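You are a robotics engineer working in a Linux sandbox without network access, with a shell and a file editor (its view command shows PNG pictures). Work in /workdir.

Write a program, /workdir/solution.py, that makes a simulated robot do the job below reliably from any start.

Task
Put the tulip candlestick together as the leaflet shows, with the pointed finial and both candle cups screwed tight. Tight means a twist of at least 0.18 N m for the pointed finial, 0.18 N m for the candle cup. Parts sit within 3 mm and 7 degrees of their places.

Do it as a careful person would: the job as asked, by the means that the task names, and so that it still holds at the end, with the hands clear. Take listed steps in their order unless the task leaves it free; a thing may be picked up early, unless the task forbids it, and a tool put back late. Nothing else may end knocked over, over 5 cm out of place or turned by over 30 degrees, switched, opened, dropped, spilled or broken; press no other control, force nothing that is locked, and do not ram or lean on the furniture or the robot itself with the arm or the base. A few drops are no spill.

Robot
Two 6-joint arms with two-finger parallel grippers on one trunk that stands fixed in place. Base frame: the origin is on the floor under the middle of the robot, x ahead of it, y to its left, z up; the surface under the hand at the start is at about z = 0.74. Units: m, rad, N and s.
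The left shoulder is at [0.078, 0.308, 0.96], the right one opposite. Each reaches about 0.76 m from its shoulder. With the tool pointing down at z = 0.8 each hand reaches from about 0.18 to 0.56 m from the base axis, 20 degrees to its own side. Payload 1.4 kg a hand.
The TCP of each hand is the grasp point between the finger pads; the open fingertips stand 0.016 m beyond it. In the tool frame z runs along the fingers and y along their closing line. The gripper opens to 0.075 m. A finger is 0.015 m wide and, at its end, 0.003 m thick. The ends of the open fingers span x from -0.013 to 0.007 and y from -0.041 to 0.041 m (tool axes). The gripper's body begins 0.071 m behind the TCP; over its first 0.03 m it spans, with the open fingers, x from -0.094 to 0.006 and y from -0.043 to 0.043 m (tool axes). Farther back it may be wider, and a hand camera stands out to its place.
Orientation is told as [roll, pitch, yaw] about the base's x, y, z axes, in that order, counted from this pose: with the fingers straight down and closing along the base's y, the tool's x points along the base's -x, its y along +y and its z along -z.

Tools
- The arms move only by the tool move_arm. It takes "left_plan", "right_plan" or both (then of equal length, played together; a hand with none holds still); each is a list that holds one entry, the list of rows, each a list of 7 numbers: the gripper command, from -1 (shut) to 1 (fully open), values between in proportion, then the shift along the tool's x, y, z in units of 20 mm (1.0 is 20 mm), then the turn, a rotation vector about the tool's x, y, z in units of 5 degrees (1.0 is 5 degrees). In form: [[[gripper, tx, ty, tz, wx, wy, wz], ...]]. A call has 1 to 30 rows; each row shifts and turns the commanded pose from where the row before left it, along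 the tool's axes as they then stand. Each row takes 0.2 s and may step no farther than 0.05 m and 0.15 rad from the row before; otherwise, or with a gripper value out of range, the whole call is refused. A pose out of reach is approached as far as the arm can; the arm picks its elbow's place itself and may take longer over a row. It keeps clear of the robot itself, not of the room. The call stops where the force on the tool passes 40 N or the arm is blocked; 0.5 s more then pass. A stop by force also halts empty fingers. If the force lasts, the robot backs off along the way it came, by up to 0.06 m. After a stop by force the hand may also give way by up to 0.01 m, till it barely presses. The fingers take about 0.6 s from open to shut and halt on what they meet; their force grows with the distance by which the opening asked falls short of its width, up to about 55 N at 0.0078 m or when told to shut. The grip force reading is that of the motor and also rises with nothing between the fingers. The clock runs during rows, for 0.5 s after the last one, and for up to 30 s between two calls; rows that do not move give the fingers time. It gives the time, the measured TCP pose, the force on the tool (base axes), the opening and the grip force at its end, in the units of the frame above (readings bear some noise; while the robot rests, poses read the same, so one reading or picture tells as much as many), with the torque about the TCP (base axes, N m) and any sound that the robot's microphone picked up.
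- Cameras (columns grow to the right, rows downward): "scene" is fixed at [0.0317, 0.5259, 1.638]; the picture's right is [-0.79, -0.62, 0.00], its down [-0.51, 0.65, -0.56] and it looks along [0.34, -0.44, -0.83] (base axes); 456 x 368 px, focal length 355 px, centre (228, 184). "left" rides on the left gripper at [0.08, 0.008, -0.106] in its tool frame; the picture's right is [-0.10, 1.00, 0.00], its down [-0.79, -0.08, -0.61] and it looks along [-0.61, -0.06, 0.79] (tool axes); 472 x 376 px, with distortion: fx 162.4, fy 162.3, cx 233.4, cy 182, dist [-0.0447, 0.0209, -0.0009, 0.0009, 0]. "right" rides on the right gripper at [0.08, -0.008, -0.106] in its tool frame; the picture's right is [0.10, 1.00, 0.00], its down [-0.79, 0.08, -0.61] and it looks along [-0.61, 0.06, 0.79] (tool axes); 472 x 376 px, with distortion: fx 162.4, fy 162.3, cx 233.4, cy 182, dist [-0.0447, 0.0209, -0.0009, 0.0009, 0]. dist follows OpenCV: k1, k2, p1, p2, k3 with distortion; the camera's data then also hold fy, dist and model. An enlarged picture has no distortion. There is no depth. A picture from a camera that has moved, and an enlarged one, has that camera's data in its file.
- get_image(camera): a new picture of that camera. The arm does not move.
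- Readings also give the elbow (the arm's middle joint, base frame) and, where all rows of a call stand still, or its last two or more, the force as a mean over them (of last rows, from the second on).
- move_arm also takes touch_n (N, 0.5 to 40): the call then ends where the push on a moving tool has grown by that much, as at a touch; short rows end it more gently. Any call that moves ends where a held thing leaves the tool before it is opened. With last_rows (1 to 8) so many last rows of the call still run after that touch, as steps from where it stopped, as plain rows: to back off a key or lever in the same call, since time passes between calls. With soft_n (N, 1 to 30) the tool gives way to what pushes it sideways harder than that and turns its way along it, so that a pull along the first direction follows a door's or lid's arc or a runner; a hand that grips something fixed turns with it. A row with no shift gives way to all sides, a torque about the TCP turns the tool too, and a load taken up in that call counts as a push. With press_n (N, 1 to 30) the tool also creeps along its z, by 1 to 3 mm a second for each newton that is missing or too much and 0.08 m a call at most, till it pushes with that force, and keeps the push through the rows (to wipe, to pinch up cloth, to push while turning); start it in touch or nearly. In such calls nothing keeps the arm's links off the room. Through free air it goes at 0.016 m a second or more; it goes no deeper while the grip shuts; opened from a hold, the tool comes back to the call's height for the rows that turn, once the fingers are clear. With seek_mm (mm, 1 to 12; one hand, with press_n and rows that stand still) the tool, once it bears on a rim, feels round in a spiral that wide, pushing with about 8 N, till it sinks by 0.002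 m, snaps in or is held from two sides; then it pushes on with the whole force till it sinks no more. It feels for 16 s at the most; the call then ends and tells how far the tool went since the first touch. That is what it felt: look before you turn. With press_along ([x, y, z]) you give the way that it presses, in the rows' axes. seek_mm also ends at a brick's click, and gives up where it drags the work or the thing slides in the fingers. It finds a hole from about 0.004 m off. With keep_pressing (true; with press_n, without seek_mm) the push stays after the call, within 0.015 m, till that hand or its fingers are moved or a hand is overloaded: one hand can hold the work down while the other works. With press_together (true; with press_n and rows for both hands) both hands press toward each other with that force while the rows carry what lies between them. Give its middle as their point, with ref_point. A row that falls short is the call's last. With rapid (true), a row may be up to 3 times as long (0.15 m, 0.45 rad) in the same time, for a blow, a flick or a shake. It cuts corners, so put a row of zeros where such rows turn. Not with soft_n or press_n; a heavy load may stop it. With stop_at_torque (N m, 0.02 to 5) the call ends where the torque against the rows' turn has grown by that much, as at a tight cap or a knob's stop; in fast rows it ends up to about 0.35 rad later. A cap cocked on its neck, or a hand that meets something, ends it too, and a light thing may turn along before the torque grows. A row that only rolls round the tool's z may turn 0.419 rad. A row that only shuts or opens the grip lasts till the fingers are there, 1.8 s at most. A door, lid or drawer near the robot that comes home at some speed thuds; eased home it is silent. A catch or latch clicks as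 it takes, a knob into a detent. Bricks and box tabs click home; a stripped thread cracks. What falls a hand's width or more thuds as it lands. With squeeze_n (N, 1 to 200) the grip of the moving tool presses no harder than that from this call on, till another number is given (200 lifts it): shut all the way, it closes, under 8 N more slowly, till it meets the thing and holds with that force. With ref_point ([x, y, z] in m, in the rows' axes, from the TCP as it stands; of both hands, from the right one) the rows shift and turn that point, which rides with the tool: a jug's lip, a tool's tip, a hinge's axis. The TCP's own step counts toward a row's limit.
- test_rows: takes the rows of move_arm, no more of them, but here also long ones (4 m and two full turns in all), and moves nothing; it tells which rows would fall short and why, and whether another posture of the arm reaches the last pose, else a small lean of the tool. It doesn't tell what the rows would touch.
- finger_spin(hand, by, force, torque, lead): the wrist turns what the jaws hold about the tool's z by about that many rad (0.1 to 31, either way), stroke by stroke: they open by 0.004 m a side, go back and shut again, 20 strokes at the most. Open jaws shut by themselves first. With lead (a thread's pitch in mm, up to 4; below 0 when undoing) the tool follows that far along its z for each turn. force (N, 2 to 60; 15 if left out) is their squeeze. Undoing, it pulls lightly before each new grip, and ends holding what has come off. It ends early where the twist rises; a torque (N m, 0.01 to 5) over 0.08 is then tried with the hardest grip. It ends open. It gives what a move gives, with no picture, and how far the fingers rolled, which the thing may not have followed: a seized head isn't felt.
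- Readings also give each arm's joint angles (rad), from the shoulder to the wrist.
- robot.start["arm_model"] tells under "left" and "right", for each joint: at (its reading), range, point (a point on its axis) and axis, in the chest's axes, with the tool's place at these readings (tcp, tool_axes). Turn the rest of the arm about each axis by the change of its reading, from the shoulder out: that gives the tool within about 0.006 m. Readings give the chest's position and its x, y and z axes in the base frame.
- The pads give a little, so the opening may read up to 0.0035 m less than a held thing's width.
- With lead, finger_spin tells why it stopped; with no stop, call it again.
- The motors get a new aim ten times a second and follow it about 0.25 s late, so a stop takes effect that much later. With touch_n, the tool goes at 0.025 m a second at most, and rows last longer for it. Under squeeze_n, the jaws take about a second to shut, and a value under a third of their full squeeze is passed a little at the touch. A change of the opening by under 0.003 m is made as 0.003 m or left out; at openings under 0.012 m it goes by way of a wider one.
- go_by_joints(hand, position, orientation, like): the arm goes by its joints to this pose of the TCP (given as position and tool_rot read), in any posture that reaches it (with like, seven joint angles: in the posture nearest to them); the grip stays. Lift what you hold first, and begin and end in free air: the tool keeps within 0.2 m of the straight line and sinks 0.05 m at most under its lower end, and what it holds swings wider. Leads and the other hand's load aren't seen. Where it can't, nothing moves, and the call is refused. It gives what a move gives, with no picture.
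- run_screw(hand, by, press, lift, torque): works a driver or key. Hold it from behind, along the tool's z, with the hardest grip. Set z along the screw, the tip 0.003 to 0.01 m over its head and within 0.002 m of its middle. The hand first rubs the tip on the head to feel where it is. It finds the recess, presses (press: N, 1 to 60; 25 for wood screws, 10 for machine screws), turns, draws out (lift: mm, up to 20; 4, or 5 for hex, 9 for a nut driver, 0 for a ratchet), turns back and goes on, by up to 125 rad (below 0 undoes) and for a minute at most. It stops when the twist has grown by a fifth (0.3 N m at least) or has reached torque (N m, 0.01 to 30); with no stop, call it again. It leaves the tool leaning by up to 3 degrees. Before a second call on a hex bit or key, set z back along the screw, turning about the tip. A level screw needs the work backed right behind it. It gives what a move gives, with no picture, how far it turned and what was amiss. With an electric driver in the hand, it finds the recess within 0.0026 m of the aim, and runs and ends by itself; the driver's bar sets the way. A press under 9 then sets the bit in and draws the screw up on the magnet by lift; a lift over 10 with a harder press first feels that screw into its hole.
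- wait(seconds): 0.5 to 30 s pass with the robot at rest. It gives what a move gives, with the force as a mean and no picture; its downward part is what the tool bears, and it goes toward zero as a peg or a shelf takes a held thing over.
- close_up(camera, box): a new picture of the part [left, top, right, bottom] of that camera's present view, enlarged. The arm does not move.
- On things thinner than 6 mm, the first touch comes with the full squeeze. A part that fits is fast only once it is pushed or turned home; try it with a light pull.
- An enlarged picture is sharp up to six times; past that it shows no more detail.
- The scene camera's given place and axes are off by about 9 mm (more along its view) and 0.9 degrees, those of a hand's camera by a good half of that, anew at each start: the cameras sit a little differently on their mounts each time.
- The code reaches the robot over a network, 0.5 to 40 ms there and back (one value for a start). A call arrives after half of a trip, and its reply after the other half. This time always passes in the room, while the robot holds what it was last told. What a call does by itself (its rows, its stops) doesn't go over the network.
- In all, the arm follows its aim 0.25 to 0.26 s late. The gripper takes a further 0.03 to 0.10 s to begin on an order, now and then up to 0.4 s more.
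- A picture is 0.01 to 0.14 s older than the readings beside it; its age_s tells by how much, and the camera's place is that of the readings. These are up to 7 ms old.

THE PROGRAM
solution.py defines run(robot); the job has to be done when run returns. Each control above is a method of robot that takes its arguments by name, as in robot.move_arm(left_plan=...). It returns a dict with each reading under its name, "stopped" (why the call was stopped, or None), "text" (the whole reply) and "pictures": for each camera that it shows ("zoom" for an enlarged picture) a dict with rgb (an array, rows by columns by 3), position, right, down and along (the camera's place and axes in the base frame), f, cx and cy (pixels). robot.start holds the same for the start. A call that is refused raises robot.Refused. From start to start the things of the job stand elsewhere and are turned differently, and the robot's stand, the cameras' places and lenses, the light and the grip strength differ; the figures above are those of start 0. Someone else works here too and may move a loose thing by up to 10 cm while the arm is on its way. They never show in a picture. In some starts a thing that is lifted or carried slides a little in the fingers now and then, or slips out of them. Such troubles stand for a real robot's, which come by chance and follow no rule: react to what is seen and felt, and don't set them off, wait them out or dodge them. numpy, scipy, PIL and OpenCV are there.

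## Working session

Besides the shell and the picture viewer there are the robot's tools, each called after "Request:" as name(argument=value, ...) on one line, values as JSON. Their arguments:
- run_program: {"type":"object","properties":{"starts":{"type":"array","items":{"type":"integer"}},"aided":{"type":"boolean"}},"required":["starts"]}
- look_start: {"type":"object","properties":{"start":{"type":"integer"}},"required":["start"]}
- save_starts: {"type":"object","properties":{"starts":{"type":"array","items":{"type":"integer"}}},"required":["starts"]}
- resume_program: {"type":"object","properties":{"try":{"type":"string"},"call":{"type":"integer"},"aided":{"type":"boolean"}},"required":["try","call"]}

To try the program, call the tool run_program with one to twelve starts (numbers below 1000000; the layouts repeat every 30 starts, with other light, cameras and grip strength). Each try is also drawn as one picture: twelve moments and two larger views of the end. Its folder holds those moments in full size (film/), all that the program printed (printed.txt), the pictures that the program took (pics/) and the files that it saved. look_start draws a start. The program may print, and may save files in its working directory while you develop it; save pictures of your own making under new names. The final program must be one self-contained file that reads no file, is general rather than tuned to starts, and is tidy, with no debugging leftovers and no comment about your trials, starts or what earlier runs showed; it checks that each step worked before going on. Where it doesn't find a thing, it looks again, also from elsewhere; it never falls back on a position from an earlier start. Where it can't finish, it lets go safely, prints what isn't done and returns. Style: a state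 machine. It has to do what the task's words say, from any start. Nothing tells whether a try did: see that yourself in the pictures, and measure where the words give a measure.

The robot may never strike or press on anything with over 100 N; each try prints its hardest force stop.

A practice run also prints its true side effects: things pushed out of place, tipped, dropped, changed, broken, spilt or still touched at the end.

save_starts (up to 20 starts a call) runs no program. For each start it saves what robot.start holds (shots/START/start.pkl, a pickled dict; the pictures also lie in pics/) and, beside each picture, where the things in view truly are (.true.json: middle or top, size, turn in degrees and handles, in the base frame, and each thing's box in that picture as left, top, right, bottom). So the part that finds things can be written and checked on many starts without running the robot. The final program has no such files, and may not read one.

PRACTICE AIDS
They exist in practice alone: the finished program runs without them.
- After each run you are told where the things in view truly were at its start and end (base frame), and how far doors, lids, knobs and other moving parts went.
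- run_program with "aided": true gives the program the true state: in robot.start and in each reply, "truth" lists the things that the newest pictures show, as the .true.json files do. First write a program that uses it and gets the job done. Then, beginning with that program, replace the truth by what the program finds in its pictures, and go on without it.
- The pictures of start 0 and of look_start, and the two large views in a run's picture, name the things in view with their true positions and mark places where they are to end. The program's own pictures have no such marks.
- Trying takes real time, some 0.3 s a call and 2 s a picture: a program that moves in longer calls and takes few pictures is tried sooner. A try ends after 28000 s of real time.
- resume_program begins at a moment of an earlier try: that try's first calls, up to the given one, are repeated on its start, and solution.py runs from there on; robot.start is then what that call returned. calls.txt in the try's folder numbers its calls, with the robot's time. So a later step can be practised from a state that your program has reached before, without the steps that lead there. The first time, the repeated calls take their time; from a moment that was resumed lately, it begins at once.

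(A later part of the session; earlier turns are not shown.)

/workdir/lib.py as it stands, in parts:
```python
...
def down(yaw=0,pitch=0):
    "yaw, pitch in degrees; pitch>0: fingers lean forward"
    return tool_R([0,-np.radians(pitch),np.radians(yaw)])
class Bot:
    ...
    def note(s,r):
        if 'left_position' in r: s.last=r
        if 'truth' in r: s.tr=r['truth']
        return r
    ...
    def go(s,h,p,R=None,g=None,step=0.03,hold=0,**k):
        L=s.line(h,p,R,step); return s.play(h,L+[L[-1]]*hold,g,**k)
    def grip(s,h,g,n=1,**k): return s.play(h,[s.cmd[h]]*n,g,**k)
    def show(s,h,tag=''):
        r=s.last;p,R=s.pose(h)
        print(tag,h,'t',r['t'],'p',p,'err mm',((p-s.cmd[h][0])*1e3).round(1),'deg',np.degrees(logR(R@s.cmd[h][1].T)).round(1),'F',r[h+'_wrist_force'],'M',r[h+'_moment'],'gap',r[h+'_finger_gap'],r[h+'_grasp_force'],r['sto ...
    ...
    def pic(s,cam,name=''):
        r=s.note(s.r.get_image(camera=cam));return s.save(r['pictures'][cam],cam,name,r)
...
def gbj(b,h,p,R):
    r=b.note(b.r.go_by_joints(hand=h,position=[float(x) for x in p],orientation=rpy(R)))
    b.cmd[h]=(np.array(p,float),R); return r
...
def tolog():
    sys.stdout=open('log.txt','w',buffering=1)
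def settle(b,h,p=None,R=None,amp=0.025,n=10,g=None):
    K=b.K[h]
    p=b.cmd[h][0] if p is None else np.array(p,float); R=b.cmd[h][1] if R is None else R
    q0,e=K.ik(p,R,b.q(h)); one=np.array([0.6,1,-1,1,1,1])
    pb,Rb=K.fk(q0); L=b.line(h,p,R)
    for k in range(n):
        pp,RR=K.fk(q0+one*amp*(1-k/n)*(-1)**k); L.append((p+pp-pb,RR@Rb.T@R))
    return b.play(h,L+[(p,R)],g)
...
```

```bash
cd /workdir; cat vis.py; cat models.py; cat dv.py; cat truth.py
```

```text
import cv2
import numpy as np
from scipy.spatial import ConvexHull
from scipy.spatial.transform import Rotation

MM = 0.001
UP = np.array([0.0, 0.0, 1.0])


def unit(v):
    v = np.asarray(v, float)
    return v / np.maximum(np.linalg.norm(v, axis=-1, keepdims=True), 1e-12)


def turn(vector):
    return Rotation.from_rotvec(vector).as_matrix()


def turn_of(matrix):
    return Rotation.from_matrix(matrix).as_rotvec()


def pose(position=(0, 0, 0), axes=np.eye(3)):
    T = np.eye(4)
    T[:3, :3], T[:3, 3] = axes, position
    return T


def inv(T):
    return pose(-T[:3, :3].T @ T[:3, 3], T[:3, :3].T)


def apply(T, points):
    return np.asarray(points, float) @ T[:3, :3].T + T[:3, 3]


class Lathe:
    """A turned solid. The profile (r, z in mm) runs out along the bottom, up the outside and back in."""

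    def __init__(self, profile, lines=(), at=(0, 0, 0), spacing=1.0):
        self.at = np.array(at, float) * MM
        self.a = np.array(profile, float) * MM
        self.b = np.roll(self.a, -1, axis=0)
        along = unit(self.b - self.a)
        self.n = np.stack([along[:, 1], -along[:, 0]], 1)
        self.spacing = spacing * MM
        rows = []
        for j, (r, z) in enumerate(self.a):
            if r > 0:
                count = int(max(12, 2 * np.pi * r / self.spacing))
                angle = np.arange(count) * 2 * np.pi / count
                out = np.stack([np.cos(angle), np.sin(angle), 0 * angle], 1)
                sharp = self.n[j - 1] @ self.n[j] < 0.8 or j in lines
                rows.append(np.hstack([self.at + r * out + z * UP, np.cross(UP, out),
                                       self.n[j - 1, 0] * out + self.n[j - 1, 1] * UP,
                                       self.n[j, 0] * out + self.n[j, 1] * UP, np.full((count, 1), sharp),
                                       np.full((count, 1), j)]))
        self.edges = np.vstack(rows)

    def flanks(self, eye):
        eye = eye - self.at
        far, bearing = max(np.hypot(*eye[:2]), 1e-6), np.arctan2(eye[1], eye[0])
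        rows = [np.zeros((0, 14))]
        for j, (a, b, n) in enumerate(zip(self.a, self.b, self.n)):
            if n[0] < 0.05:
                continue
            cosine = (n[0] * a[0] - n[1] * (eye[2] - a[1])) / (n[0] * far)
            if abs(cosine) >= 1:
                continue
            count = max(1, round(np.linalg.norm(b - a) / self.spacing))
            share = (np.arange(count)[:, None] + 0.5) / count
            rz = a + share * (b - a)
            for angle in bearing + np.arccos(cosine) * np.array([-1, 1]):
                out = np.array([np.cos(angle), np.sin(angle), 0])
                normal = n[0] * out + n[1] * UP
                rest = np.r_[n[0] * UP - n[1] * out, normal, normal, 1]
                rows.append(np.hstack([self.at + rz[:, :1] * out + rz[:, 1:] * UP, np.tile(rest, (count, 1)), j + share]))
        return np.vstack(rows)

    def hides(self, points, eye):
        p, d = points - self.at, eye - points
        (nr, nz), c = self.n.T, (self.n * self.a).sum(1)
        k0, k1 = c - nz * p[:, 2:], -nz * d[:, 2:]
        dd, pd, pp = [(u[:, :2] * v[:, :2]).sum(1)[:, None] for u, v in ((d, d), (p, d), (p, p))]
        A, B, C = nr ** 2 * dd - k1 ** 2, nr ** 2 * pd - k0 * k1, nr ** 2 * pp - k0 ** 2
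        disc = np.where(nr == 0, 0, B ** 2 - A * C)
        A = np.where(np.abs(A) < 1e-15, 1e-15, A)
        low, high = np.minimum(self.a, self.b) - 1e-6, np.maximum(self.a, self.b) + 1e-6
        hidden = np.zeros(len(p), bool)
        for sign in (-1, 1):
            t = (-B + sign * np.sqrt(np.abs(disc))) / A
            r, z = np.sqrt(np.abs(pp + 2 * pd * t + dd * t * t)), p[:, 2:] + t * d[:, 2:]
            hidden |= ((disc >= 0) & (t > 0) & (t < 1) & (r > low[:, 0]) & (r < high[:, 0])
                       & (z > low[:, 1]) & (z < high[:, 1])).any(1)
        return hidden


class Block:
    """A convex solid given by its corners (mm); `drawn` adds closed lines on faces as (normal, corners)."""

    def __init__(self, corners, drawn=(), spacing=1.0):
        corners = np.array(corners, float) * MM
        hull = ConvexHull(corners)
        self.planes = np.unique(hull.equations.round(9), axis=0)
        lines = []
        for i, face in enumerate(hull.simplices):
            for k, j in enumerate(hull.neighbors[i]):
                n1, n2 = hull.equations[i, :3], hull.equations[j, :3]
                if j > i and n1 @ n2 < 0.9999:
                    lines.append((*corners[np.delete(face, k)], n1, n2, n1 @ n2 < 0.9))
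        for normal, loop in drawn:
            loop = np.array(loop, float) * MM
            lines += [(a, b, normal, normal, True) for a, b in zip(loop, np.roll(loop, -1, axis=0))]
        rows = []
        for a, b, n1, n2, sharp in lines:
            count = max(1, round(np.linalg.norm(b - a) / (spacing * MM)))
            share = (np.arange(count)[:, None] + 0.5) / count
            rows.append(np.hstack([a + share * (b - a), np.tile(np.r_[unit(b - a), n1, n2, sharp, -1], (count, 1))]))
        self.edges = np.vstack(rows)

    def flanks(self, eye):
        return np.zeros((0, 14))

    def hides(self, points, eye):
        height = points @ self.planes[:, :3].T + self.planes[:, 3]
        rate = (eye - points) @ self.planes[:, :3].T
        t = -height / np.where(np.abs(rate) < 1e-12, 1e-12, rate)
        enter = np.where(rate < 0, t, 0).max(1).clip(0)
        leave = np.where(rate >= 0, t, 1).min(1).clip(None, 1)
        return enter < leave


class Shape:
    """Solids at their poses in one rigid frame."""

    def __init__(self, *members):
        self.members = [m if isinstance(m, tuple) else (m, np.eye(4)) for m in members]

    def placed(self, T):
        return [(solid, T @ place) for solid, place in self.members]

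    def hides(self, points, eye):
        hidden = np.zeros(len(points), bool)
        for solid, place in self.members:
            back = inv(place)
            hidden[~hidden] = solid.hides(apply(back, points[~hidden]), apply(back, eye))
        return hidden

    def outline(self, eye, most=600):
        """Visible edge points as rows: point, tangent, outward normal, whether a silhouette."""
        found = []
        for k, (solid, place) in enumerate(self.members):
            local = apply(inv(place), eye)
            fixed, flanks = solid.edges, solid.flanks(local)
            front = [((local - fixed[:, :3]) * fixed[:, i:i + 3]).sum(1) > 0 for i in (6, 9)]
            rim = front[0] != front[1]
            keep = rim | (front[0] & (fixed[:, 12] > 0))
            rows, rim = np.vstack([fixed[keep], flanks]), np.r_[rim[keep], np.ones(len(flanks))]
            axes = place[:3, :3].T
            found.append(np.column_stack([apply(place, rows[:, :3]), rows[:, 3:6] @ axes,
                                          unit(rows[:, 6:9] + rows[:, 9:12]) @ axes, rim, rows[:, 13], np.full(len(rows), k)]))
        rows = np.vstack(found)
        if len(rows) > 2 * most:
            rows = rows[np.linspace(0, len(rows) - 1, 2 * most).astype(int)]
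        probe = rows[:, :3] + 0.15 * MM * rows[:, 6:9] + 0.3 * MM * unit(eye - rows[:, :3])
        return rows[~self.hides(probe, eye)]


class Picture:
    """A picture without distortion, with its colour gradients."""
    OPPONENT = np.array([[0.33, 0.34, 0.33], [1.0, -1.0, 0.0], [0.5, 0.5, -1.0]], np.float32)

    def __init__(self, data):
        self.f, self.centre = data['f'], np.array([data['cx'], data['cy']]) - 0.5
        self.rgb = np.asarray(data['rgb'])
        if 'dist' in data:
            K = np.array([[self.f, 0, self.centre[0]], [0, data['fy'], self.centre[1]], [0, 0, 1]])
            plain = K.copy()
            plain[1, 1] = self.f
            self.rgb = cv2.undistort(self.rgb, K, np.array(data['dist'], float), None, plain)
        self.size = np.array(self.rgb.shape[1::-1])
        colour = cv2.GaussianBlur(self.rgb.astype(np.float32) @ self.OPPONENT.T, (0, 0), 0.9)
        self.gx = cv2.Sobel(colour, cv2.CV_32F, 1, 0, scale=0.125)
        self.gy = cv2.Sobel(colour, cv2.CV_32F, 0, 1, scale=0.125)

    def project(self, points):
        return points[..., :2] / np.maximum(points[..., 2:], 1e-3) * self.f + self.centre

    def inside(self, uv, margin=3):
        return ((uv > margin) & (uv < self.size - 1 - margin)).all(-1)

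    @staticmethod
    def sample(image, uv):
        uv = uv.astype(np.float32)
        return cv2.remap(image, uv[..., 0], uv[..., 1], cv2.INTER_LINEAR)

    def edges_across(self, uv, normal, reach, keep=4):
        """For each point the strongest edges along its normal: offsets in pixels and strengths."""
        steps = np.arange(-reach - 1, reach + 2)
        where = uv[:, None] + steps[None, :, None] * normal[:, None]
        gx, gy = self.sample(self.gx, where), self.sample(self.gy, where)
        nx, ny = normal[:, None, None, 0], normal[:, None, None, 1]
        across = np.linalg.norm(gx * nx + gy * ny, axis=2)
        along = np.linalg.norm(gy * nx - gx * ny, axis=2)
        before, here, after = across[:, :-2], across[:, 1:-1], across[:, 2:]
        strength = np.where((here >= before) & (here > after), here - 2 * along[:, 1:-1], 0).clip(0)
        offset = steps[1:-1] + 0.5 * (after - before) / np.maximum(2 * here - before - after, 1e-6)
        best = np.argsort(-strength, axis=1)[:, :keep]
        return np.take_along_axis(offset, best, 1).clip(-reach - 1, reach + 1), np.take_along_axis(strength, best, 1)


def seen_edges(shape, T, pictures, blockers=None, most=600):
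    """Per picture: visible edge rows of the shape (pose T in the camera), their pixels, normals and motion."""
    back = inv(T)
    rows = shape.outline(back[:3, 3], most)
    X = apply(T, rows[:, :3])
    keep = X[:, 2] > 0.02
    if blockers is not None:
        keep &= ~blockers.hides(X * 0.995, np.zeros(3))
    rows, X = rows[keep], X[keep]
    left = np.ones(len(X), bool)
    result = []
    for picture in sorted(pictures, key=lambda p: -p.f):
        uv = picture.project(X)
        use = left & picture.inside(uv)
        left &= ~use
        if use.sum() < 3:
            continue
        x, uv = X[use], uv[use]
        plane = np.cross(x, rows[use, 3:6] @ T[:3, :3].T)
        plane *= np.where((plane * (rows[use, 6:9] @ T[:3, :3].T)).sum(1) < 0, -1, 1)[:, None]
        plane /= np.maximum(np.linalg.norm(plane[:, :2], axis=1, keepdims=True), 1e-12)
        pull = plane * picture.f / x[:, 2:] @ T[:3, :3]
        result.append((picture, rows[use], uv, plane[:, :2], pull))
    return result


def nudged(T, step):
    return T @ pose(step[:3], turn(step[3:]))


def fit(shape, T, pictures, sigma, blockers=None, reaches=(12, 6, 3), prior=None):
    """Aligns the shape's edges with the pictures. sigma: spread of the prior, in the shape's own axes."""
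    prior = T if prior is None else prior
    weight = 1 / np.array(sigma, float) ** 2
    support, H = 0.0, np.diag(weight)
    for reach in reaches:
        seen = seen_edges(shape, T, pictures, blockers)
        if not seen:
            return T, 0.0, H
        J = np.vstack([np.hstack([pull, np.cross(rows[:, :3], pull)]) for _, rows, _, _, pull in seen])
        found = [picture.edges_across(uv, normal, reach) for picture, _, uv, normal, _ in seen]
        offset, strength = np.vstack([f[0] for f in found]), np.vstack([f[1] for f in found])
        quality = strength ** 2 / (strength ** 2 + 9)
        apart = inv(T) @ prior
        home = np.r_[apart[:3, 3], turn_of(apart[:3, :3])]
        step = np.zeros(6)
        for width in np.geomspace(reach / 2, max(0.7, reach / 6), 8):
            miss = offset - (J @ step)[:, None]
            like = quality * np.exp(-0.5 * (miss / width) ** 2)
            like /= like.sum(1, keepdims=True) + 0.3
            w = like.sum(1) / (width ** 2 * 8)
            H = (J.T * w) @ J + np.diag(weight)
            step += np.linalg.solve(H, J.T @ (like * miss).sum(1) / (width ** 2 * 8) + weight * (home - step))
        T = nudged(T, step)
        support = (quality * np.exp(-0.5 * ((offset - (J @ step)[:, None]) / 1.0) ** 2)).max(1).mean()
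    return T, support, H


def slide(shape, T, picture, reach, blockers=None, shrink=2):
    """The best sideways shift of the shape's outline within `reach` pixels: new pose and score."""
    seen = seen_edges(shape, T, [picture], blockers, most=200)
    if not seen:
        return T, 0.0
    _, rows, uv, normal, _ = seen[0]
    maps = picture.__dict__.setdefault('maps', {})
    if shrink not in maps:
        stack = []
        for angle in np.arange(8) * np.pi / 8:
            c, s = np.float32(np.cos(angle)), np.float32(np.sin(angle))
            strength = (np.linalg.norm(picture.gx * c + picture.gy * s, axis=2)
                        - 1.5 * np.linalg.norm(picture.gy * c - picture.gx * s, axis=2)).clip(0)
            quality = cv2.dilate(strength ** 2 / (strength ** 2 + 16), np.ones((shrink + 1, shrink + 1)))
            quality = cv2.GaussianBlur(quality, (0, 0), 0.6 * shrink)
            stack.append((quality - 0.7 * cv2.blur(quality, (8 * shrink + 1,) * 2))[::shrink, ::shrink])
        maps[shrink] = np.array(stack)
    n = int(reach / shrink) + 1
    stack = np.pad(maps[shrink], ((0, 0), (n, n + 1), (n, n + 1)))
    bins = np.round(np.arctan2(normal[:, 1], normal[:, 0]) / np.pi * 8).astype(int) % 8
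    total = np.zeros((2 * n + 1, 2 * n + 1), np.float32)
    for b, (u, v) in zip(bins, np.round(uv / shrink).astype(int)):
        total += stack[b, v:v + 2 * n + 1, u:u + 2 * n + 1]
    v, u = np.unravel_index(total.argmax(), total.shape)
    middle = apply(T, rows[:, :3].mean(0))
    shift = np.r_[(np.array([u, v]) - n) * shrink * middle[2] / picture.f, 0]
    return pose(shift) @ T, total.max() / len(uv)
from vis import *


def box(x, y, z0, z1, at=0):
    return [(at + i * x / 2, j * y / 2, z) for i in (-1, 1) for j in (-1, 1) for z in (z0, z1)]


def rectangle(x, y, z):
    return [(x / 2, y / 2, z), (-x / 2, y / 2, z), (-x / 2, -y / 2, z), (x / 2, -y / 2, z)]


def rod(x0, x1):
    section = [(4.5, 4.5), (4.5, 9.5), (2, 12.5), (-2, 12.5), (-4.5, 9.5), (-4.5, 4.5), (-2, 1.5), (2, 1.5)]
    return Block([(x, y, z) for x in (x0, x1) for y, z in section], spacing=2)


def stud(z0, z1, x=0):
    return Lathe([(0, z0), (2.8, z0), (2.8, z1 - 1), (2, z1), (0, z1)], at=(x, 0, 0), spacing=0.7)


BASE = Lathe([(0, 0), (72, 0), (72, 6), (62, 12), (56, 14), (40, 19.5), (18, 22), (18, 25), (17, 26), (8, 26), (8, 92), (0, 92)],
             lines=(4,), spacing=2)
KEY = Block(box(13, 9, 92, 104), spacing=0.6)
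FOOT = Shape(BASE, KEY, stud(104, 120))
BOSS = [(0, 0), (11, 0), (12, 1), (12, 13), (11, 14), (0, 14)]
ARM = Shape(Block(box(32, 28, 0, 14), drawn=[(UP, rectangle(14, 10, 14))]), rod(16, 74), rod(-16, -74),
            Lathe(BOSS, at=(85, 0, 0)), Lathe(BOSS, at=(-85, 0, 0)), stud(14, 36, 85), stud(14, 36, -85))
import pickle,glob,sys
from vis import *
from kin import tool_R
from PIL import Image, ImageDraw
from grid import sheet
np.set_printoptions(precision=4,suppress=True,linewidth=170)
def load(pat):
    f=sorted(glob.glob(pat))[0]; d=pickle.load(open(f,'rb')); P=Picture(d); P.d=d; P.name=f.split('/')[-1][:-4]
    u,_,v=np.linalg.svd(np.array([d['right'],d['down'],d['along']]).T)
    P.T=pose(d['position'],u@v); return P
def overlay(P,items,s=2,crop=True,blockers=None,text=''):
    im=Image.fromarray(P.rgb).resize((P.rgb.shape[1]*s,P.rgb.shape[0]*s),Image.BICUBIC); d=ImageDraw.Draw(im); U=[]
    for k,(sh,T) in enumerate(items):
        for _,rows,uv,n,_ in seen_edges(sh,T,[P],blockers):
            for u,v in (uv+0.5)*s: d.rectangle([u-0.5,v-0.5,u+0.5,v+0.5],fill=[(0,255,255),(0,255,0),(255,0,255)][k%3])
            U.append(uv)
    if crop and U:
        U=np.vstack(U)*s; im=im.crop((max(0,U[:,0].min()-25),max(0,U[:,1].min()-25),min(im.width,U[:,0].max()+25),min(im.height,U[:,1].max()+25)))
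    ImageDraw.Draw(im).text((2,2),getattr(P,'name','')[:22]+' '+text,fill=(255,255,0))
    return im
def truthpose(P,name,h,pick=None):
    c=[t for t in P.d['truth'] if t['name'].endswith(name)]
    def off(t):
        uv=P.project(apply(inv(P.T),t['centre'])); return np.linalg.norm(uv-P.size/2)
    t=min(c,key=off)
    R=turn([0,0,np.radians(t['yaw'])])
    if t['tilt']>8:
        o='left' if P.d['cam']=='right' else 'right'
        z=-tool_R(P.d['read'][o+'_tool_rot'])[:,2]; ax=np.cross(UP,z); R=turn(unit(ax)*np.arcsin(np.linalg.norm(ax)))@R
    return pose(np.array(t['centre'])-R@[0,0,h/2],R)
import json, numpy as np, pickle
def truth(s):
    T={}
    for c in ['scene','left','right']:
        for t in json.load(open(f'/workdir/shots/{s}/pics/000_{c}.true.json'))['things']:
            T[(t['name'],tuple(t['centre']))]=t
    return list(T.values())
if __name__=='__main__':
  for s in range(30):
    T=truth(s)
    st=pickle.load(open(f'shots/{s}/start.pkl','rb'))
    p=st['pictures']['scene']
    print(s,'cam',p['position'],p['f'],p['rgb'].shape, 'L',st['left_position'],'R',st['right_position'], st['pictures']['left']['f'])
    print('   ',' | '.join(f"{t['name'].split()[-1]} {t['centre'][0]:.3f},{t['centre'][1]:.3f}"+(f" y{t.get('yaw')}" if t['name'].split()[-1] in('foot','arm','tray') else '') for t in sorted(T,key=lambda t:t['name'])))
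```

```bash
cd /workdir; cat solution.py; cat gcal.py; cat calib.py; cat grid.py; cat mont.py; ls runs; ls runs/009_start28 | head -80; cat shots/0/pics/000_scene.true.json | head -c 3500
```

```text
import sys; sys.path.insert(0,'/workdir')
from lib import *
from truth import truth
def run(robot):
    tolog()
    b=Bot(robot); T=truth(robot_start)
    def pos(n,i=0): return np.array([t for t in T if t['name'].endswith(n)][i]['centre'])
    def view(h,name,yaw,pitch,back,size,side=0.025,i=0,dz=0):
        c=pos(name,i)+[0,0,dz]; R=down(yaw,pitch); p=c+R@np.array([side,0,-back])
        try:
            if b.pose(h)[0][2]<0.9: b.go(h,b.cmd[h][0]+[0,0,0.07])
            gbj(b,h,p+[0,0,0.05],R); b.go(h,p,R,hold=2)
        except Exception as e:
            print(name,yaw,pitch,e); return
        b.show(h,name); P=b.pic(h,name); shoot(h,name,P,c,size)
    def shoot(h,name,P,c,size,tag='z'):
        u,v=proj(P,c)[0]; z=np.clip(300/(162*size/np.linalg.norm(c-P['position'])),1.5,6); b.zoom(h,u,v,z,name+tag)
    for yaw,pitch in ((0,-12),(20,10),(-50,30),(-75,42)):
        for name,size in (('ball',0.07),('collar',0.045),('finial',0.05),('dish',0.07),('arm',0.17)):
            view('left',name,yaw if name!='arm' else yaw*1.2,pitch,0.06 if pitch<35 else 0.1,size,0.025 if pitch<35 else 0.01)
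            if name=='arm':
                P=b.pic('left'); shoot('left','arm',P,pos('arm'),0.04,'hub'); shoot('left','arm',P,pos('arm')-[0.085,0,0],0.04,'end')
    for yaw,pitch in ((-35,0),(-60,20),(-10,35),(-35,48),(-80,45),(20,30)):
        view('left','foot',yaw,pitch,0.13,0.2,0.035)
        P=b.pic('left'); shoot('left','foot',P,pos('foot')+[0,0,0.035],0.04,'key'); shoot('left','foot',P,pos('foot')-[0,0,0.03],0.09,'base')
    gbj(b,'left',[0.3,0.35,0.95],down())
    for yaw,pitch in ((0,-12),(20,10),(60,30),(80,42)):
        for name,size in (('cup',0.06),('candle',0.07),('shade',0.12)):
            view('right',name,yaw,pitch,0.10,size,0.025 if pitch<35 else 0.01,i=1 if pitch>20 else 0)
robot_start=28
from dv import *
from scipy.spatial import cKDTree
def gcal(build,par,V,Ts,sig,free,iters=5,reach0=5,blockers=None,sd=1.0,T0=None):
    "build(dict)->Shape"
    par={k:v+1e-4*np.random.rand() for k,v in par.items()}; p0=dict(par); T0=T0 or list(Ts); n=len(free)
    for it in range(iters):
        sh=build(par); alt=[build({**par,k:par[k]+1e-3}) for k in free]
        A=np.zeros((n,n));b=np.zeros(n);sups=[]; reach=reach0 if it<iters-2 else 3
        for k,G in enumerate(V):
            bl=blockers[k] if blockers else None
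            Ts[k],sup,_=fit(sh,Ts[k],G,sig,bl,reaches=(reach,),prior=T0[k]); sups.append(sup)
            S=seen_edges(sh,Ts[k],G,bl,most=5000)
            if not S: continue
            rows=np.vstack([s[1] for s in S]); pull=np.vstack([s[4] for s in S])
            F=[P.edges_across(uv,nm,reach) for P,_,uv,nm,_ in S]; off=np.vstack([f[0] for f in F]); st=np.vstack([f[1] for f in F])
            like=st**2/(st**2+9)*np.exp(-0.5*(off/(reach/2))**2); like/=like.sum(1,keepdims=True)+0.2
            w=like.sum(1); d=(like*off).sum(1)/(w+1e-9); w=w/8
            K=np.zeros((len(rows),n)); eye=inv(Ts[k])[:3,3]
            for j,a in enumerate(alt):
                r2=a.outline(eye,5000); dist,i=cKDTree(r2[:,:3]).query(rows[:,:3])
                K[:,j]=np.where(dist<1e-5,((r2[i,:3]-rows[:,:3])*pull).sum(1)/1e-3,0)
            J=np.hstack([pull,np.cross(rows[:,:3],pull)])
            H=(J.T*w)@J+np.diag(1/np.array(sig)**2); B=(K.T*w)@J; Hi=np.linalg.inv(H)
            A+=(K.T*w)@K-B@Hi@B.T; b+=K.T@(w*d)-B@Hi@(J.T@(w*d))
        st=np.linalg.solve(A+np.eye(n)*(1+1/sd**2),b+np.array([p0[k]-par[k] for k in free])/sd**2)
        for k,s in zip(free,st): par[k]+=s
    C=np.linalg.inv(A+np.eye(n)/sd**2)
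    print({k:f'{par[k]:.2f}~{np.sqrt(C[i,i]):.2f}' for i,k in enumerate(free)}); print('support',np.round(sups,2))
    return par
def locate(sh,T,G,sig,reach=60,yaws=(0,),depths=(-.01,0,.01),bl=None):
    best=None
    for y in yaws:
        for dz in depths:
            Tt=pose(unit(T[:3,3])*dz)@T@pose(axes=turn([0,0,y]))
            Tt,s=slide(sh,Tt,G[0],reach,bl); Tt,sup,_=fit(sh,Tt,G[:1],sig,bl,reaches=(8,5,3))
            if best is None or sup>best[0]: best=(sup,Tt)
    return fit(sh,best[1],G,sig,bl,reaches=(8,5,3),prior=T)[0]
from dv import *
import json
PROF={
'ball':([(10.3,0),(16,0),(20.3,4.3),(23.4,9.5),(25.2,15.3),(25.7,20.3),(26.4,21),(25.7,21.7),(25.2,26.7),(23.4,32.5),(20.3,37.7),(16,42),(10.3,42),(8.4,39.5),(8.4,2.5)],42),
'collar':([(10.3,0),(15,0),(16,1.2),(16,4),(14.3,6),(15.3,9),(16,12),(15.3,15),(14.3,18),(16,20),(16,24),(10.3,24),(8.4,21.5),(8.4,2.5)],24),
'finial':([(3.2,0),(13,0),(13,15),(15,20),(15,28),(11,34.3),(2,44),(0,44),(0,16),(2.8,16),(2.8,1)],44),
'dish':([(3.4,0),(20,0),(29,7),(29,16),(28.3,16),(27.5,16.7),(26.7,16),(26,16),(26,6),(3.4,6)],16),
'cup':([(3.2,0),(12,0),(12,14),(19.5,14),(20.5,15.5),(20.5,17.5),(15.8,17.5),(15.8,30),(14.5,40),(11,40),(9.7,38),(9.7,22),(0,22),(0,18),(2.8,18),(2.8,1)],40),
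'candle':([(0,0),(8,0),(9,1.5),(9,58),(4.5,64),(0,64)],64),
'shade':([(17,0),(20,0),(20,21),(20.8,22),(20.3,23),(25.5,33),(29,42),(30,50),(29,58),(26.5,68),(25,77),(26,85),(29,91),(29,92.3),(27,92.3),(22.3,77),(27,50),(16.5,22),(16.5,1)],92),
'foot':([(0,0),(72,0),(72,5),(60,11),(50,17),(35,22.5),(17,26),(17,28),(15,30),(8,30),(8,94),(0,94)],120),
}
RMAX=dict(ball=-1,collar=16,finial=15,dish=29,cup=20.5,candle=9,shade=30,foot=72)
def views(name):
    out=[]
    pats=[f'runs/009_start28/*_{name}z.pkl',f'runs/006_start0/*_{name}z.pkl']
    for pat in pats:
        for f in sorted(glob.glob(pat)):
            if 'v014_left_collar' in f or ('006' in f.split('/')[1] and name=='candle'): continue
            P=load(f); G=[P]
            if name=='foot' and '009' in f:
                n=int(f.split('/')[-1][1:4]); G+=[load(f'runs/009_start28/v{n+2:03d}*.pkl'),load(f'runs/009_start28/v{n+3:03d}*.pkl')]
            out.append(G)
    return out
def calib(name,iters=6,fixed=()):
    prof,h=PROF[name]; prof=np.array(prof,float); p0=prof.copy()
    V=views(name); Ts=[];T0=[]
    sh=Shape(Lathe(prof))
    sig=[.01,.01,.01,.05,.05,1e-4]
    for G in V:
        T=inv(G[0].T)@truthpose(G[0],name,h*MM); T,s=slide(sh,T,G[0],60); T0.append(T)
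        best=None
        for dz in (-.012,-.006,0,.006):
            Tt,s=slide(sh,pose(unit(T[:3,3])*dz)@T,G[0],20)
            Tt,sup,_=fit(sh,Tt,G,sig,reaches=(10,6,3))
            if best is None or sup>best[0]: best=(sup,Tt)
        Ts.append(best[1])
    n=len(prof)
    for it in range(iters):
        sh=Shape(Lathe(prof,spacing=0.7)); A=np.zeros((2*n,2*n));b=np.zeros(2*n); sups=[]
        reach=6 if it<2 else 3
        for k,G in enumerate(V):
            Ts[k],sup,_=fit(sh,Ts[k],G,sig,reaches=(reach,),prior=T0[k]); sups.append(sup)
            Js=[];Ks=[];ds=[];ws=[]
            for P,rows,uv,nm,pull in seen_edges(sh,Ts[k],G,most=1500):
                off,st=P.edges_across(uv,nm,reach); like=st**2/(st**2+9)*np.exp(-0.5*(off/(reach/2))**2); like/=like.sum(1,keepdims=True)+0.2
                w=like.sum(1); d=(like*off).sum(1)/(w+1e-9)
                rad=unit(rows[:,:3]*[1,1,0]); gr=(pull*rad).sum(1)*MM; gz=pull[:,2]*MM
                j=np.floor(rows[:,10]).astype(int); fr=rows[:,10]-j; K=np.zeros((len(j),2*n)); i=np.arange(len(j))
                for jj,ww in ((j,1-fr),((j+1)%n,fr)): K[i,2*jj]+=gr*ww; K[i,2*jj+1]+=gz*ww
                Js.append(np.hstack([pull,np.cross(rows[:,:3],pull)]));Ks.append(K);ds.append(d);ws.append(w/8)
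            if not Js: continue
            J=np.vstack(Js);K=np.vstack(Ks);d=np.hstack(ds);w=np.hstack(ws)
            H=(J.T*w)@J+np.diag(1/np.array(sig)**2); B=(K.T*w)@J; Hi=np.linalg.inv(H)
            A+=(K.T*w)@K-B@Hi@B.T; b+=K.T@(w*d)-B@Hi@(J.T@(w*d))
        reg=np.full(2*n,1/1.0**2)
        for j,(r,z) in enumerate(p0):
            if r==0 or r==RMAX[name]: reg[2*j]=1e6
            if z==0 or z==h: reg[2*j+1]=1e6
        for j in fixed: reg[j]=1e6
        prof+=np.linalg.solve(A+np.diag(reg+1),b+reg*(p0-prof).ravel()).reshape(n,2)
    print(name,[(round(float(r),1),round(float(z),1)) for r,z in prof]); print('   support',np.round(sups,2))
    print('   depth err mm',np.round([(np.linalg.norm(T[:3,3])-np.linalg.norm(t[:3,3]))*1e3 for T,t in zip(Ts,T0)],1))
    return [overlay(G[0],[(Shape(Lathe(prof,spacing=1.5)),T)],2) for G,T in list(zip(V,Ts))[:4]]
if __name__=='__main__':
    L=[]
    for name in sys.argv[1:]: L+=calib(name,fixed=(2,) if name=='foot' else ())
    sheet(L,'tmp/a.png')
import cv2, numpy as np, sys, glob
from PIL import Image, ImageDraw
def crop(fn,box,s):
    im=Image.open(glob.glob(fn)[0]).convert('RGB').crop(box)
    a=np.asarray(im).astype(float)/255; im=Image.fromarray((a**0.75*255).astype(np.uint8))
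    im=im.resize((im.width*s,im.height*s),Image.BICUBIC); d=ImageDraw.Draw(im)
    for x in range((box[0]+9)//10*10,box[2],10):
        for y in range((box[1]+9)//10*10,box[3],10):
            X,Y=(x-box[0])*s,(y-box[1])*s; d.ellipse([X-1,Y-1,X+1,Y+1],fill=(0,255,255))
        if x%20==0: d.text(((x-box[0])*s-8,0),str(x),fill=(255,255,255))
    for y in range((box[1]+19)//20*20,box[3],20): d.text((0,(y-box[1])*s-5),str(y),fill=(255,255,255))
    return im
def sheet(L,out,W=1900):
    x=y=h=0;P=[]
    for im in L:
        if x+im.width>W: x=0;y+=h;h=0
        P.append((x,y));x+=im.width;h=max(h,im.height)
    M=Image.new('RGB',(W,y+h))
    for im,p in zip(L,P): M.paste(im,p)
    M.save(out)
if __name__=='__main__':
    d='runs/008_start0/'
    sheet([crop(d+'v004*.png',(150,130,320,280),4),crop(d+'v010*.png',(180,145,300,245),5),crop(d+'v016*.png',(180,125,300,275),4),
       crop(d+'v022*.png',(140,145,330,225),4),crop(d+'v036*.png',(170,45,320,200),4),crop(d+'v048*.png',(165,0,345,230),3),
       crop(d+'v029*.png',(0,90,410,265),3)],'tmp/a.png')
import sys
from PIL import Image, ImageDraw
def mont(files, out, cols=3, scale=1.0, label=True):
    ims=[Image.open(f).convert('RGB') for f in files]
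    w=int(max(i.width for i in ims)*scale); h=int(max(i.height for i in ims)*scale)
    rows=(len(ims)+cols-1)//cols
    M=Image.new('RGB',(w*cols,h*rows))
    for k,i in enumerate(ims):
        i=i.resize((int(i.width*scale),int(i.height*scale)),Image.LANCZOS)
        if label:
            ImageDraw.Draw(i).text((3,3),'/'.join(files[k].split('/')[-3:])[-48:],fill=(255,255,0))
        M.paste(i,((k%cols)*w,(k//cols)*h))
    M.save(out)
if __name__=='__main__':
    mont(sys.argv[4:],sys.argv[1],int(sys.argv[2]),float(sys.argv[3]))
002_start1
004_start1
005_start0
006_start0
007_start0
007_start1
008_start0
009_start28
calls.txt
film
film.png
log.txt
pics
printed.txt
solution.py
v001_left_ball.pkl
v001_left_ball.png
v002_left_ballz.pkl
v002_left_ballz.png
v003_left_collar.pkl
v003_left_collar.png
v004_left_collarz.pkl
v004_left_collarz.png
v005_left_finial.pkl
v005_left_finial.png
v006_left_finialz.pkl
v006_left_finialz.png
v007_left_arm.pkl
v007_left_arm.png
v008_left_armz.pkl
v008_left_armz.png
v009_left_.pkl
v009_left_.png
v010_left_armhub.pkl
v010_left_armhub.png
v011_left_armend.pkl
v011_left_armend.png
v012_left_ball.pkl
v012_left_ball.png
v013_left_ballz.pkl
v013_left_ballz.png
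v014_left_collar.pkl
v014_left_collar.png
v015_left_collarz.pkl
v015_left_collarz.png
v016_left_finial.pkl
v016_left_finial.png
v017_left_finialz.pkl
v017_left_finialz.png
v018_left_dish.pkl
v018_left_dish.png
v019_left_dishz.pkl
v019_left_dishz.png
v020_left_arm.pkl
v020_left_arm.png
v021_left_armz.pkl
v021_left_armz.png
v022_left_.pkl
v022_left_.png
v023_left_armhub.pkl
v023_left_armhub.png
v024_left_armend.pkl
v024_left_armend.png
v025_left_ball.pkl
v025_left_ball.png
v026_left_ballz.pkl
v026_left_ballz.png
v027_left_collar.pkl
v027_left_collar.png
v028_left_collarz.pkl
v028_left_collarz.png
v029_left_finial.pkl
v029_left_finial.png
v030_left_finialz.pkl
v030_left_finialz.png
v031_left_dish.pkl
v031_left_dish.png
v032_left_dishz.pkl
v032_left_dishz.png
v033_left_arm.pkl
v033_left_arm.png
v034_left_armz.pkl
v034_left_armz.png
v035_left_.pkl
v035_left_.png
v036_left_armhub.pkl
v036_left_armhub.png
v037_left_armend.pkl
{"time_s": 0.0, "things": [{"name": "candlestick foot", "centre": [0.457, 0.036, 0.8], "size": [0.144, 0.144, 0.12], "yaw": -79.0, "tilt": 0, "foot_top_z": [0.74, 0.86], "box": [193, 152, 239, 183]}, {"name": "red glass ball", "centre": [0.263, 0.465, 0.767], "size": [0.052, 0.049, 0.042], "yaw": -86.0, "tilt": 0, "foot_top_z": [0.746, 0.788], "box": [153, 316, 176, 340]}, {"name": "brass collar", "centre": [0.269, 0.386, 0.758], "size": [0.032, 0.03, 0.024], "yaw": -86.0, "tilt": 0, "foot_top_z": [0.746, 0.77], "box": [178, 294, 192, 309]}, {"name": "candlestick arm", "centre": [0.39, 0.297, 0.764], "size": [0.194, 0.028, 0.036], "yaw": 4.0, "tilt": 0, "foot_top_z": [0.746, 0.782], "box": [171, 240, 204, 269]}, {"name": "drip dish", "centre": [0.453, 0.479, 0.754], "size": [0.058, 0.058, 0.016], "yaw": -86.0, "tilt": 0, "foot_top_z": [0.746, 0.762], "box":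 [95, 275, 118, 297]}, {"name": "short candle", "centre": [0.373, -0.2, 0.778], "size": [0.018, 0.018, 0.064], "yaw": -89.0, "tilt": 0, "foot_top_z": [0.746, 0.81], "box": [277, 130, 284, 145]}, {"name": "tulip shade", "centre": [0.478, -0.198, 0.792], "size": [0.06, 0.057, 0.092], "yaw": -89.0, "tilt": 0, "foot_top_z": [0.746, 0.838], "box": [246, 104, 265, 134]}, {"name": "drip dish", "centre": [0.489, 0.397, 0.754], "size": [0.058, 0.058, 0.016], "yaw": -86.0, "tilt": 0, "foot_top_z": [0.746, 0.762]}, {"name": "short candle", "centre": [0.375, -0.311, 0.778], "size": [0.018, 0.018, 0.064], "yaw": -89.0, "tilt": 0, "foot_top_z": [0.746, 0.81], "box": [294, 110, 302, 126]}, {"name": "tulip shade", "centre": [0.48, -0.31, 0.792], "size": [0.06, 0.057, 0.092], "yaw": -89.0, "tilt": 0, "foot_top_z": [0.746, 0.838], "box": [264, 86, 283, 115]}, {"name": "pointed finial", "centre": [0.354, 0.392, 0.768], "size": [0.03, 0.03, 0.044], "yaw": -86.0, "tilt": 0, "foot_top_z": [0.746, 0.79], "box": [152, 275, 165, 289]}, {"name": "candle cup", "centre": [0.283, -0.201, 0.766], "size": [0.041, 0.041, 0.04], "yaw": -89.0, "tilt": 0, "foot_top_z": [0.746, 0.786], "box": [297, 145, 310, 159]}, {"name": "candle cup", "centre": [0.285, -0.313, 0.766], "size": [0.041, 0.041, 0.04], "yaw": -89.0, "tilt": 0, "foot_top_z": [0.746, 0.786], "box": [314, 125, 327, 138]}, {"name": "right candlestick tray", "centre": [0.394, -0.255, 0.747], "size": [0.28, 0.35, 0.014], "yaw": -89.0, "tilt": 0, "foot_top_z": [0.74, 0.754], "box": [220, 89, 347, 182]}, {"name": "left candlestick tray", "centre": [0.384, 0.385, 0.747], "size": [0.28, 0.35, 0.014], "yaw": -86.0, "tilt": 0, "foot_top_z": [0.74, 0.754], "box": [67, 228, 236, 363]}, {"name": "yellow t-shirt", "centre": [0.401, -0.559, 0.773], "corners":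 [[0.428, -0.665, 0.748], [0.523, -0.561, 0.742], [0.328, -0.454, 0.747], [0.297, -0.545, 0.741]], "top_z": 0.857, "own_corners": [[0.337, -0.554, 0.741], [0.375, -0.564, 0.741], [0.426, -0.652, 0.741], [0.351, -0.48, 0.741]], "lies_open": 0.22, "neck": [0.498, -0.575, 0.741], "box": [300, 53, 350, 108]}]}
```

View /workdir/start0/pics/000_scene.png

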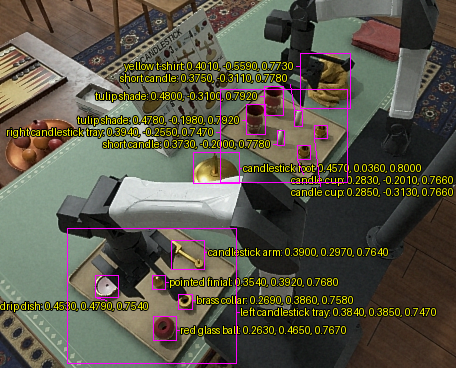

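```bash
cd /workdir; python3 truth.py | grep -v cam | sed 's/| /|/g' | awk '{print NR-1, $0}' | grep -o '^[0-9]* \|foot [^|]*\|tray [^|]*' | tr '\n' ' ' | sed 's/ \([0-9]\+\)  /\n\1 /g'
cat >> lib.py <<'EOF'
def tr(b,name,cams=('left','right','scene'),near=None):
    for cam in cams:
        r=b.note(b.r.get_image(camera=cam))
        c=[t for t in r['truth'] if t['name'].endswith(name)]
        if near is not None: c=[t for t in c if np.linalg.norm(np.array(t['centre'])[:2]-np.array(near)[:2])<0.05]
        if c: return min(c,key=lambda t:np.linalg.norm(np.array(t['centre'])-near)) if near is not None else c[0]
def ts(t): return None if t is None else (t['name'].split()[-1],t['centre'],t.get('yaw'),t.get('tilt'))
def bearing(h,p): return np.degrees(np.arctan2(p[1]-(0.3 if h=='left' else -0.3),p[0]-0.06))
EOF
cat > solution.py <<'EOF'
import sys; sys.path.insert(0,'/workdir')
from lib import *
def run(robot):
    tolog()
    b=Bot(robot); h='left'
    f=tr(b,'foot',('scene','left','right')); print(ts(f)); c=np.array(f['centre'])
    R=down(bearing(h,c),35); p=c+[0,0,0.005]
    gbj(b,h,p-R[:,2]*0.08+[0,0,0.04],R); b.go(h,p-R[:,2]*0.06); b.pic(h,'a'); b.go(h,p); settle(b,h); b.show(h); b.pic(h,'b')
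    r=b.note(robot.wait(seconds=1)); print(r[h+'_mean force'])
    b.grip(h,-1,squeeze_n=40); b.show(h,'grip'); print(ts(tr(b,'foot')))
    b.go(h,p+[0,0,0.03],step=0.01,hold=3); b.show(h,'up'); print(b.last[h+'_mean force'], ts(tr(b,'foot')))
    settle(b,h); b.show(h,'up'); r=b.note(robot.wait(seconds=1)); print(r[h+'_mean force'], ts(tr(b,'foot')))
    t=np.array([0.35,0.0,p[2]+0.03]); R2=down(bearing(h,t),35)
    b.go(h,t,R2,step=0.015,hold=2); b.show(h,'over'); print(ts(tr(b,'foot'))); b.pic('right','c'); b.pic('scene','c')
    b.go(h,t-[0,0,0.03],step=0.005,hold=2); b.show(h,'down'); print(ts(tr(b,'foot')))
    b.grip(h,1); b.go(h,b.cmd[h][0]-R2[:,2]*0.08); print(ts(tr(b,'foot')))
    b.go(h,b.cmd[h][0]+[0,0.05,0.08])
EOF
```

```text
0  foot 0.457,0.036 y-79.0  tray 0.384,0.385 y-86.0  tray 0.394,-0.255 y-89.0 
1 foot 0.523,-0.059 y-69.0  tray 0.449,0.260 y-102.0  tray 0.407,-0.354 y-91.0 
2 foot 0.493,0.089 y-90.0  tray 0.365,0.400 y-80.0  tray 0.379,-0.259 y-88.0 
3 foot 0.557,0.041 y-114.0  tray 0.471,0.365 y-103.0  tray 0.465,-0.259 y-86.0 
4 foot 0.477,0.087 y-70.0  tray 0.393,0.372 y-82.0  tray 0.391,-0.254 y-86.0 
5 foot 0.572,0.057 y-77.0  tray 0.462,0.399 y-86.0  tray 0.483,-0.265 y-79.0 
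6 foot 0.510,-0.011 y-69.0  tray 0.432,0.329 y-97.0  tray 0.398,-0.320 y-91.0 
7 foot 0.539,0.062 y-116.0  tray 0.447,0.365 y-86.0  tray 0.435,-0.257 y-93.0 
8 foot 0.569,0.031 y-62.0  tray 0.471,0.354 y-93.0  tray 0.486,-0.272 y-102.0 
9 foot 0.538,-0.012 y-111.0  tray 0.442,0.299 y-75.0  tray 0.424,-0.374 y-90.0 
10 foot 0.570,0.042 y-93.0  tray 0.479,0.386 y-72.0  tray 0.455,-0.259 y-89.0 
11 foot 0.535,0.017 y-79.0  tray 0.467,0.338 y-91.0  tray 0.463,-0.310 y-89.0 
12 foot 0.474,0.073 y-75.0  tray 0.383,0.361 y-94.0  tray 0.390,-0.280 y-86.0 
13 foot 0.581,0.070 y-117.0  tray 0.472,0.359 y-86.0  tray 0.463,-0.258 y-96.0 
14 foot 0.572,0.043 y-98.0  tray 0.464,0.384 y-89.0  tray 0.484,-0.268 y-89.0 
15 foot 0.495,-0.013 y-81.0  tray 0.420,0.323 y-93.0  tray 0.416,-0.318 y-93.0 
16 foot 0.566,-0.012 y-120.0  tray 0.488,0.315 y-99.0  tray 0.486,-0.325 y-97.0 
17 foot 0.487,0.001 y-74.0  tray 0.450,0.312 y-103.0  tray 0.411,-0.309 y-92.0 
18 foot 0.586,0.051 y-116.0  tray 0.493,0.397 y-89.0  tray 0.449,-0.285 y-89.0 
19 foot 0.532,0.080 y-95.0  tray 0.467,0.361 y-80.0  tray 0.487,-0.260 y-90.0 
20 foot 0.586,0.051 y-109.0  tray 0.468,0.352 y-99.0  tray 0.455,-0.267 y-88.0 
21 foot 0.573,0.047 y-82.0  tray 0.499,0.363 y-81.0  tray 0.453,-0.258 y-90.0 
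22 foot 0.537,0.059 y-113.0  tray 0.418,0.360 y-81.0  tray 0.408,-0.276 y-86.0 
23 foot 0.548,0.064 y-85.0  tray 0.465,0.393 y-89.0  tray 0.470,-0.267 y-84.0 
24 foot 0.530,0.020 y-122.0  tray 0.436,0.328 y-92.0  tray 0.426,-0.316 y-92.0 
25 foot 0.556,0.083 y-94.0  tray 0.484,0.401 y-84.0  tray 0.451,-0.281 y-90.0 
26 foot 0.595,0.036 y-110.0  tray 0.463,0.320 y-97.0  tray 0.445,-0.309 y-92.0 
27 foot 0.574,0.077 y-77.0  tray 0.497,0.350 y-99.0  tray 0.460,-0.262 y-97.0 
28 foot 0.510,0.044 y-69.0  tray 0.419,0.377 y-86.0  tray 0.436,-0.274 y-92.0 
29 foot 0.509,0.058 y-126.0  tray 0.423,0.374 y-99.0  tray 0.417,-0.280 y-94.0  
```

Request:
run_program(starts=[0], aided=true)

```text
start 0: the program ran to its end; ended at 26 s after 25 calls; force stops 0; side effects: none; picture: runs/010_start0/film.png
truly, at the start (base frame, m): candlestick foot middle [0.457, 0.036, 0.8], turned -79.0 degrees; red glass ball middle [0.263, 0.465, 0.767], turned -86.0 degrees; brass collar middle [0.269, 0.386, 0.758], turned -86.0 degrees; candlestick arm middle [0.39, 0.297, 0.764], turned 4.0 degrees; drip dish middle [0.453, 0.479, 0.754], turned -86.0 degrees; short candle middle [0.373, -0.2, 0.778], turned -89.0 degrees; tulip shade middle [0.478, -0.198, 0.792], turned -89.0 degrees; drip dish middle [0.489, 0.397, 0.754], turned -86.0 degrees; short candle middle [0.375, -0.311, 0.778], turned -89.0 degrees; tulip shade middle [0.48, -0.31, 0.792], turned -89.0 degrees; pointed finial middle [0.354, 0.392, 0.768], turned -86.0 degrees; candle cup middle [0.283, -0.201, 0.766], turned -89.0 degrees; candle cup middle [0.285, -0.313, 0.766], turned -89.0 degrees; right candlestick tray middle [0.394, -0.255, 0.747], turned -89.0 degrees; left candlestick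 tray middle [0.384, 0.385, 0.747], turned -86.0 degrees; yellow t-shirt middle [0.401, -0.559, 0.773], its own corners (two of the hem, then the upper outer ends) [[0.337, -0.554, 0.741], [0.375, -0.564, 0.741], [0.426, -0.652, 0.741], [0.351, -0.48, 0.741]], the middle of its top edge [0.498, -0.575, 0.741], 22% lying open
truly, at the end (base frame, m): candlestick foot middle [0.354, 0.023, 0.8], turned -78.0 degrees; red glass ball middle [0.263, 0.465, 0.767], turned -86.0 degrees; brass collar middle [0.269, 0.386, 0.758], turned -86.0 degrees; candlestick arm middle [0.39, 0.297, 0.764], turned 4.0 degrees; drip dish middle [0.453, 0.479, 0.754], turned -86.0 degrees; short candle middle [0.373, -0.2, 0.778], turned -89.0 degrees; tulip shade middle [0.478, -0.198, 0.792], turned -89.0 degrees; drip dish middle [0.489, 0.397, 0.754], turned -86.0 degrees; short candle middle [0.375, -0.311, 0.778], turned -89.0 degrees; tulip shade middle [0.48, -0.31, 0.792], turned -89.0 degrees; pointed finial middle [0.354, 0.392, 0.768], turned -86.0 degrees; candle cup middle [0.283, -0.201, 0.766], turned -89.0 degrees; candle cup middle [0.285, -0.313, 0.766], turned -89.0 degrees; right candlestick tray middle [0.394, -0.255, 0.747], turned -89.0 degrees; left candlestick tray middle [0.384, 0.385, 0.747], turned -86.0 degrees; yellow t-shirt middle [0.401, -0.559, 0.773], its own corners (two of the hem, then the upper outer ends) [[0.337, -0.554, 0.741], [0.375, -0.564, 0.741], [0.426, -0.652, 0.741], [0.351, -0.48, 0.741]], the middle of its top edge [0.498, -0.575, 0.741], 22% lying open
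```

```bash
cd /workdir; cat runs/010_start0/log.txt; cat runs/010_start0/printed.txt; cat runs/010_start0/calls.txt | cut -c1-150
```

```text
('foot', [0.457, 0.036, 0.8], -79.0, 0)
 left t 6.3 p [0.4563 0.0363 0.8033] err mm [-0.7  0.3 -1.7] deg [ 0.   0.2 -0.2] F [0.4, 0.7, -0.3] M [-0.01, -0.01, 0.02] gap 0.0749 0.0 
[0.0, -0.19, -0.33]
grip left t 11.1 p [0.4553 0.0349 0.8033] err mm [-1.7 -1.1 -1.7] deg [-0.4  0.6 -0.4] F [1.5, 0.3, 0.5] M [-0.15, 0.16, -0.05] gap 0.0158 33.6 
('foot', [0.457, 0.036, 0.8], -79.0, 0)
up left t 13.0 p [0.4475 0.0398 0.8051] err mm [ -9.5   3.8 -29.9] deg [0.8 3.  0.5] F [3.4, -2.1, -10.1] M [-0.12, 0.08, 0.02] gap 0.0158 33.9 
[3.35, -1.79, -9.26] ('foot', [0.45, 0.042, 0.8], -75.0, 0)
up left t 15.9 p [0.4447 0.0423 0.8051] err mm [-12.3   6.3 -29.9] deg [1.4 3.7 0.3] F [3.2, -1.0, -8.6] M [-0.28, -0.05, 0.01] gap 0.0158 32.8 
[2.84, -1.89, -8.99] ('foot', [0.446, 0.044, 0.8], -72.0, 0)
over left t 20.0 p [0.3457 0.0214 0.8076] err mm [ -4.3  21.4 -27.4] deg [4.3 3.1 2.6] F [3.9, -0.1, -9.2] M [-0.38, 0.08, 0.18] gap 0.0158 33.9 
('foot', [0.35, 0.025, 0.803], -74.0, 2)
down left t 22.5 p [0.35   0.0191 0.8036] err mm [ 0.  19.1 -1.4] deg [2.7 1.6 2.8] F [1.8, 5.2, 4.2] M [-0.34, 0.64, -0.05] gap 0.0162 35.7 
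('foot', [0.354, 0.023, 0.8], -78.0, 0)
('foot', [0.354, 0.023, 0.8], -78.0, 0)
1 0.0 s get_image
2 1.4 s go_by_joints
3 2.3 s move_arm
4 2.3 s get_image
5 3.3 s move_arm
6 6.3 s move_arm
7 6.3 s get_image
8 7.9 s wait
9 11.1 s move_arm
10 11.1 s get_image
11 13.0 s move_arm
12 13.0 s get_image
13 15.9 s move_arm
14 17.4 s wait
15 17.4 s get_image
16 20.0 s move_arm
17 20.0 s get_image
18 20.0 s get_image
19 20.1 s get_image
20 22.5 s move_arm
21 22.5 s get_image
22 23.8 s move_arm
23 24.9 s move_arm
24 24.9 s get_image
25 26.3 s move_arm
```

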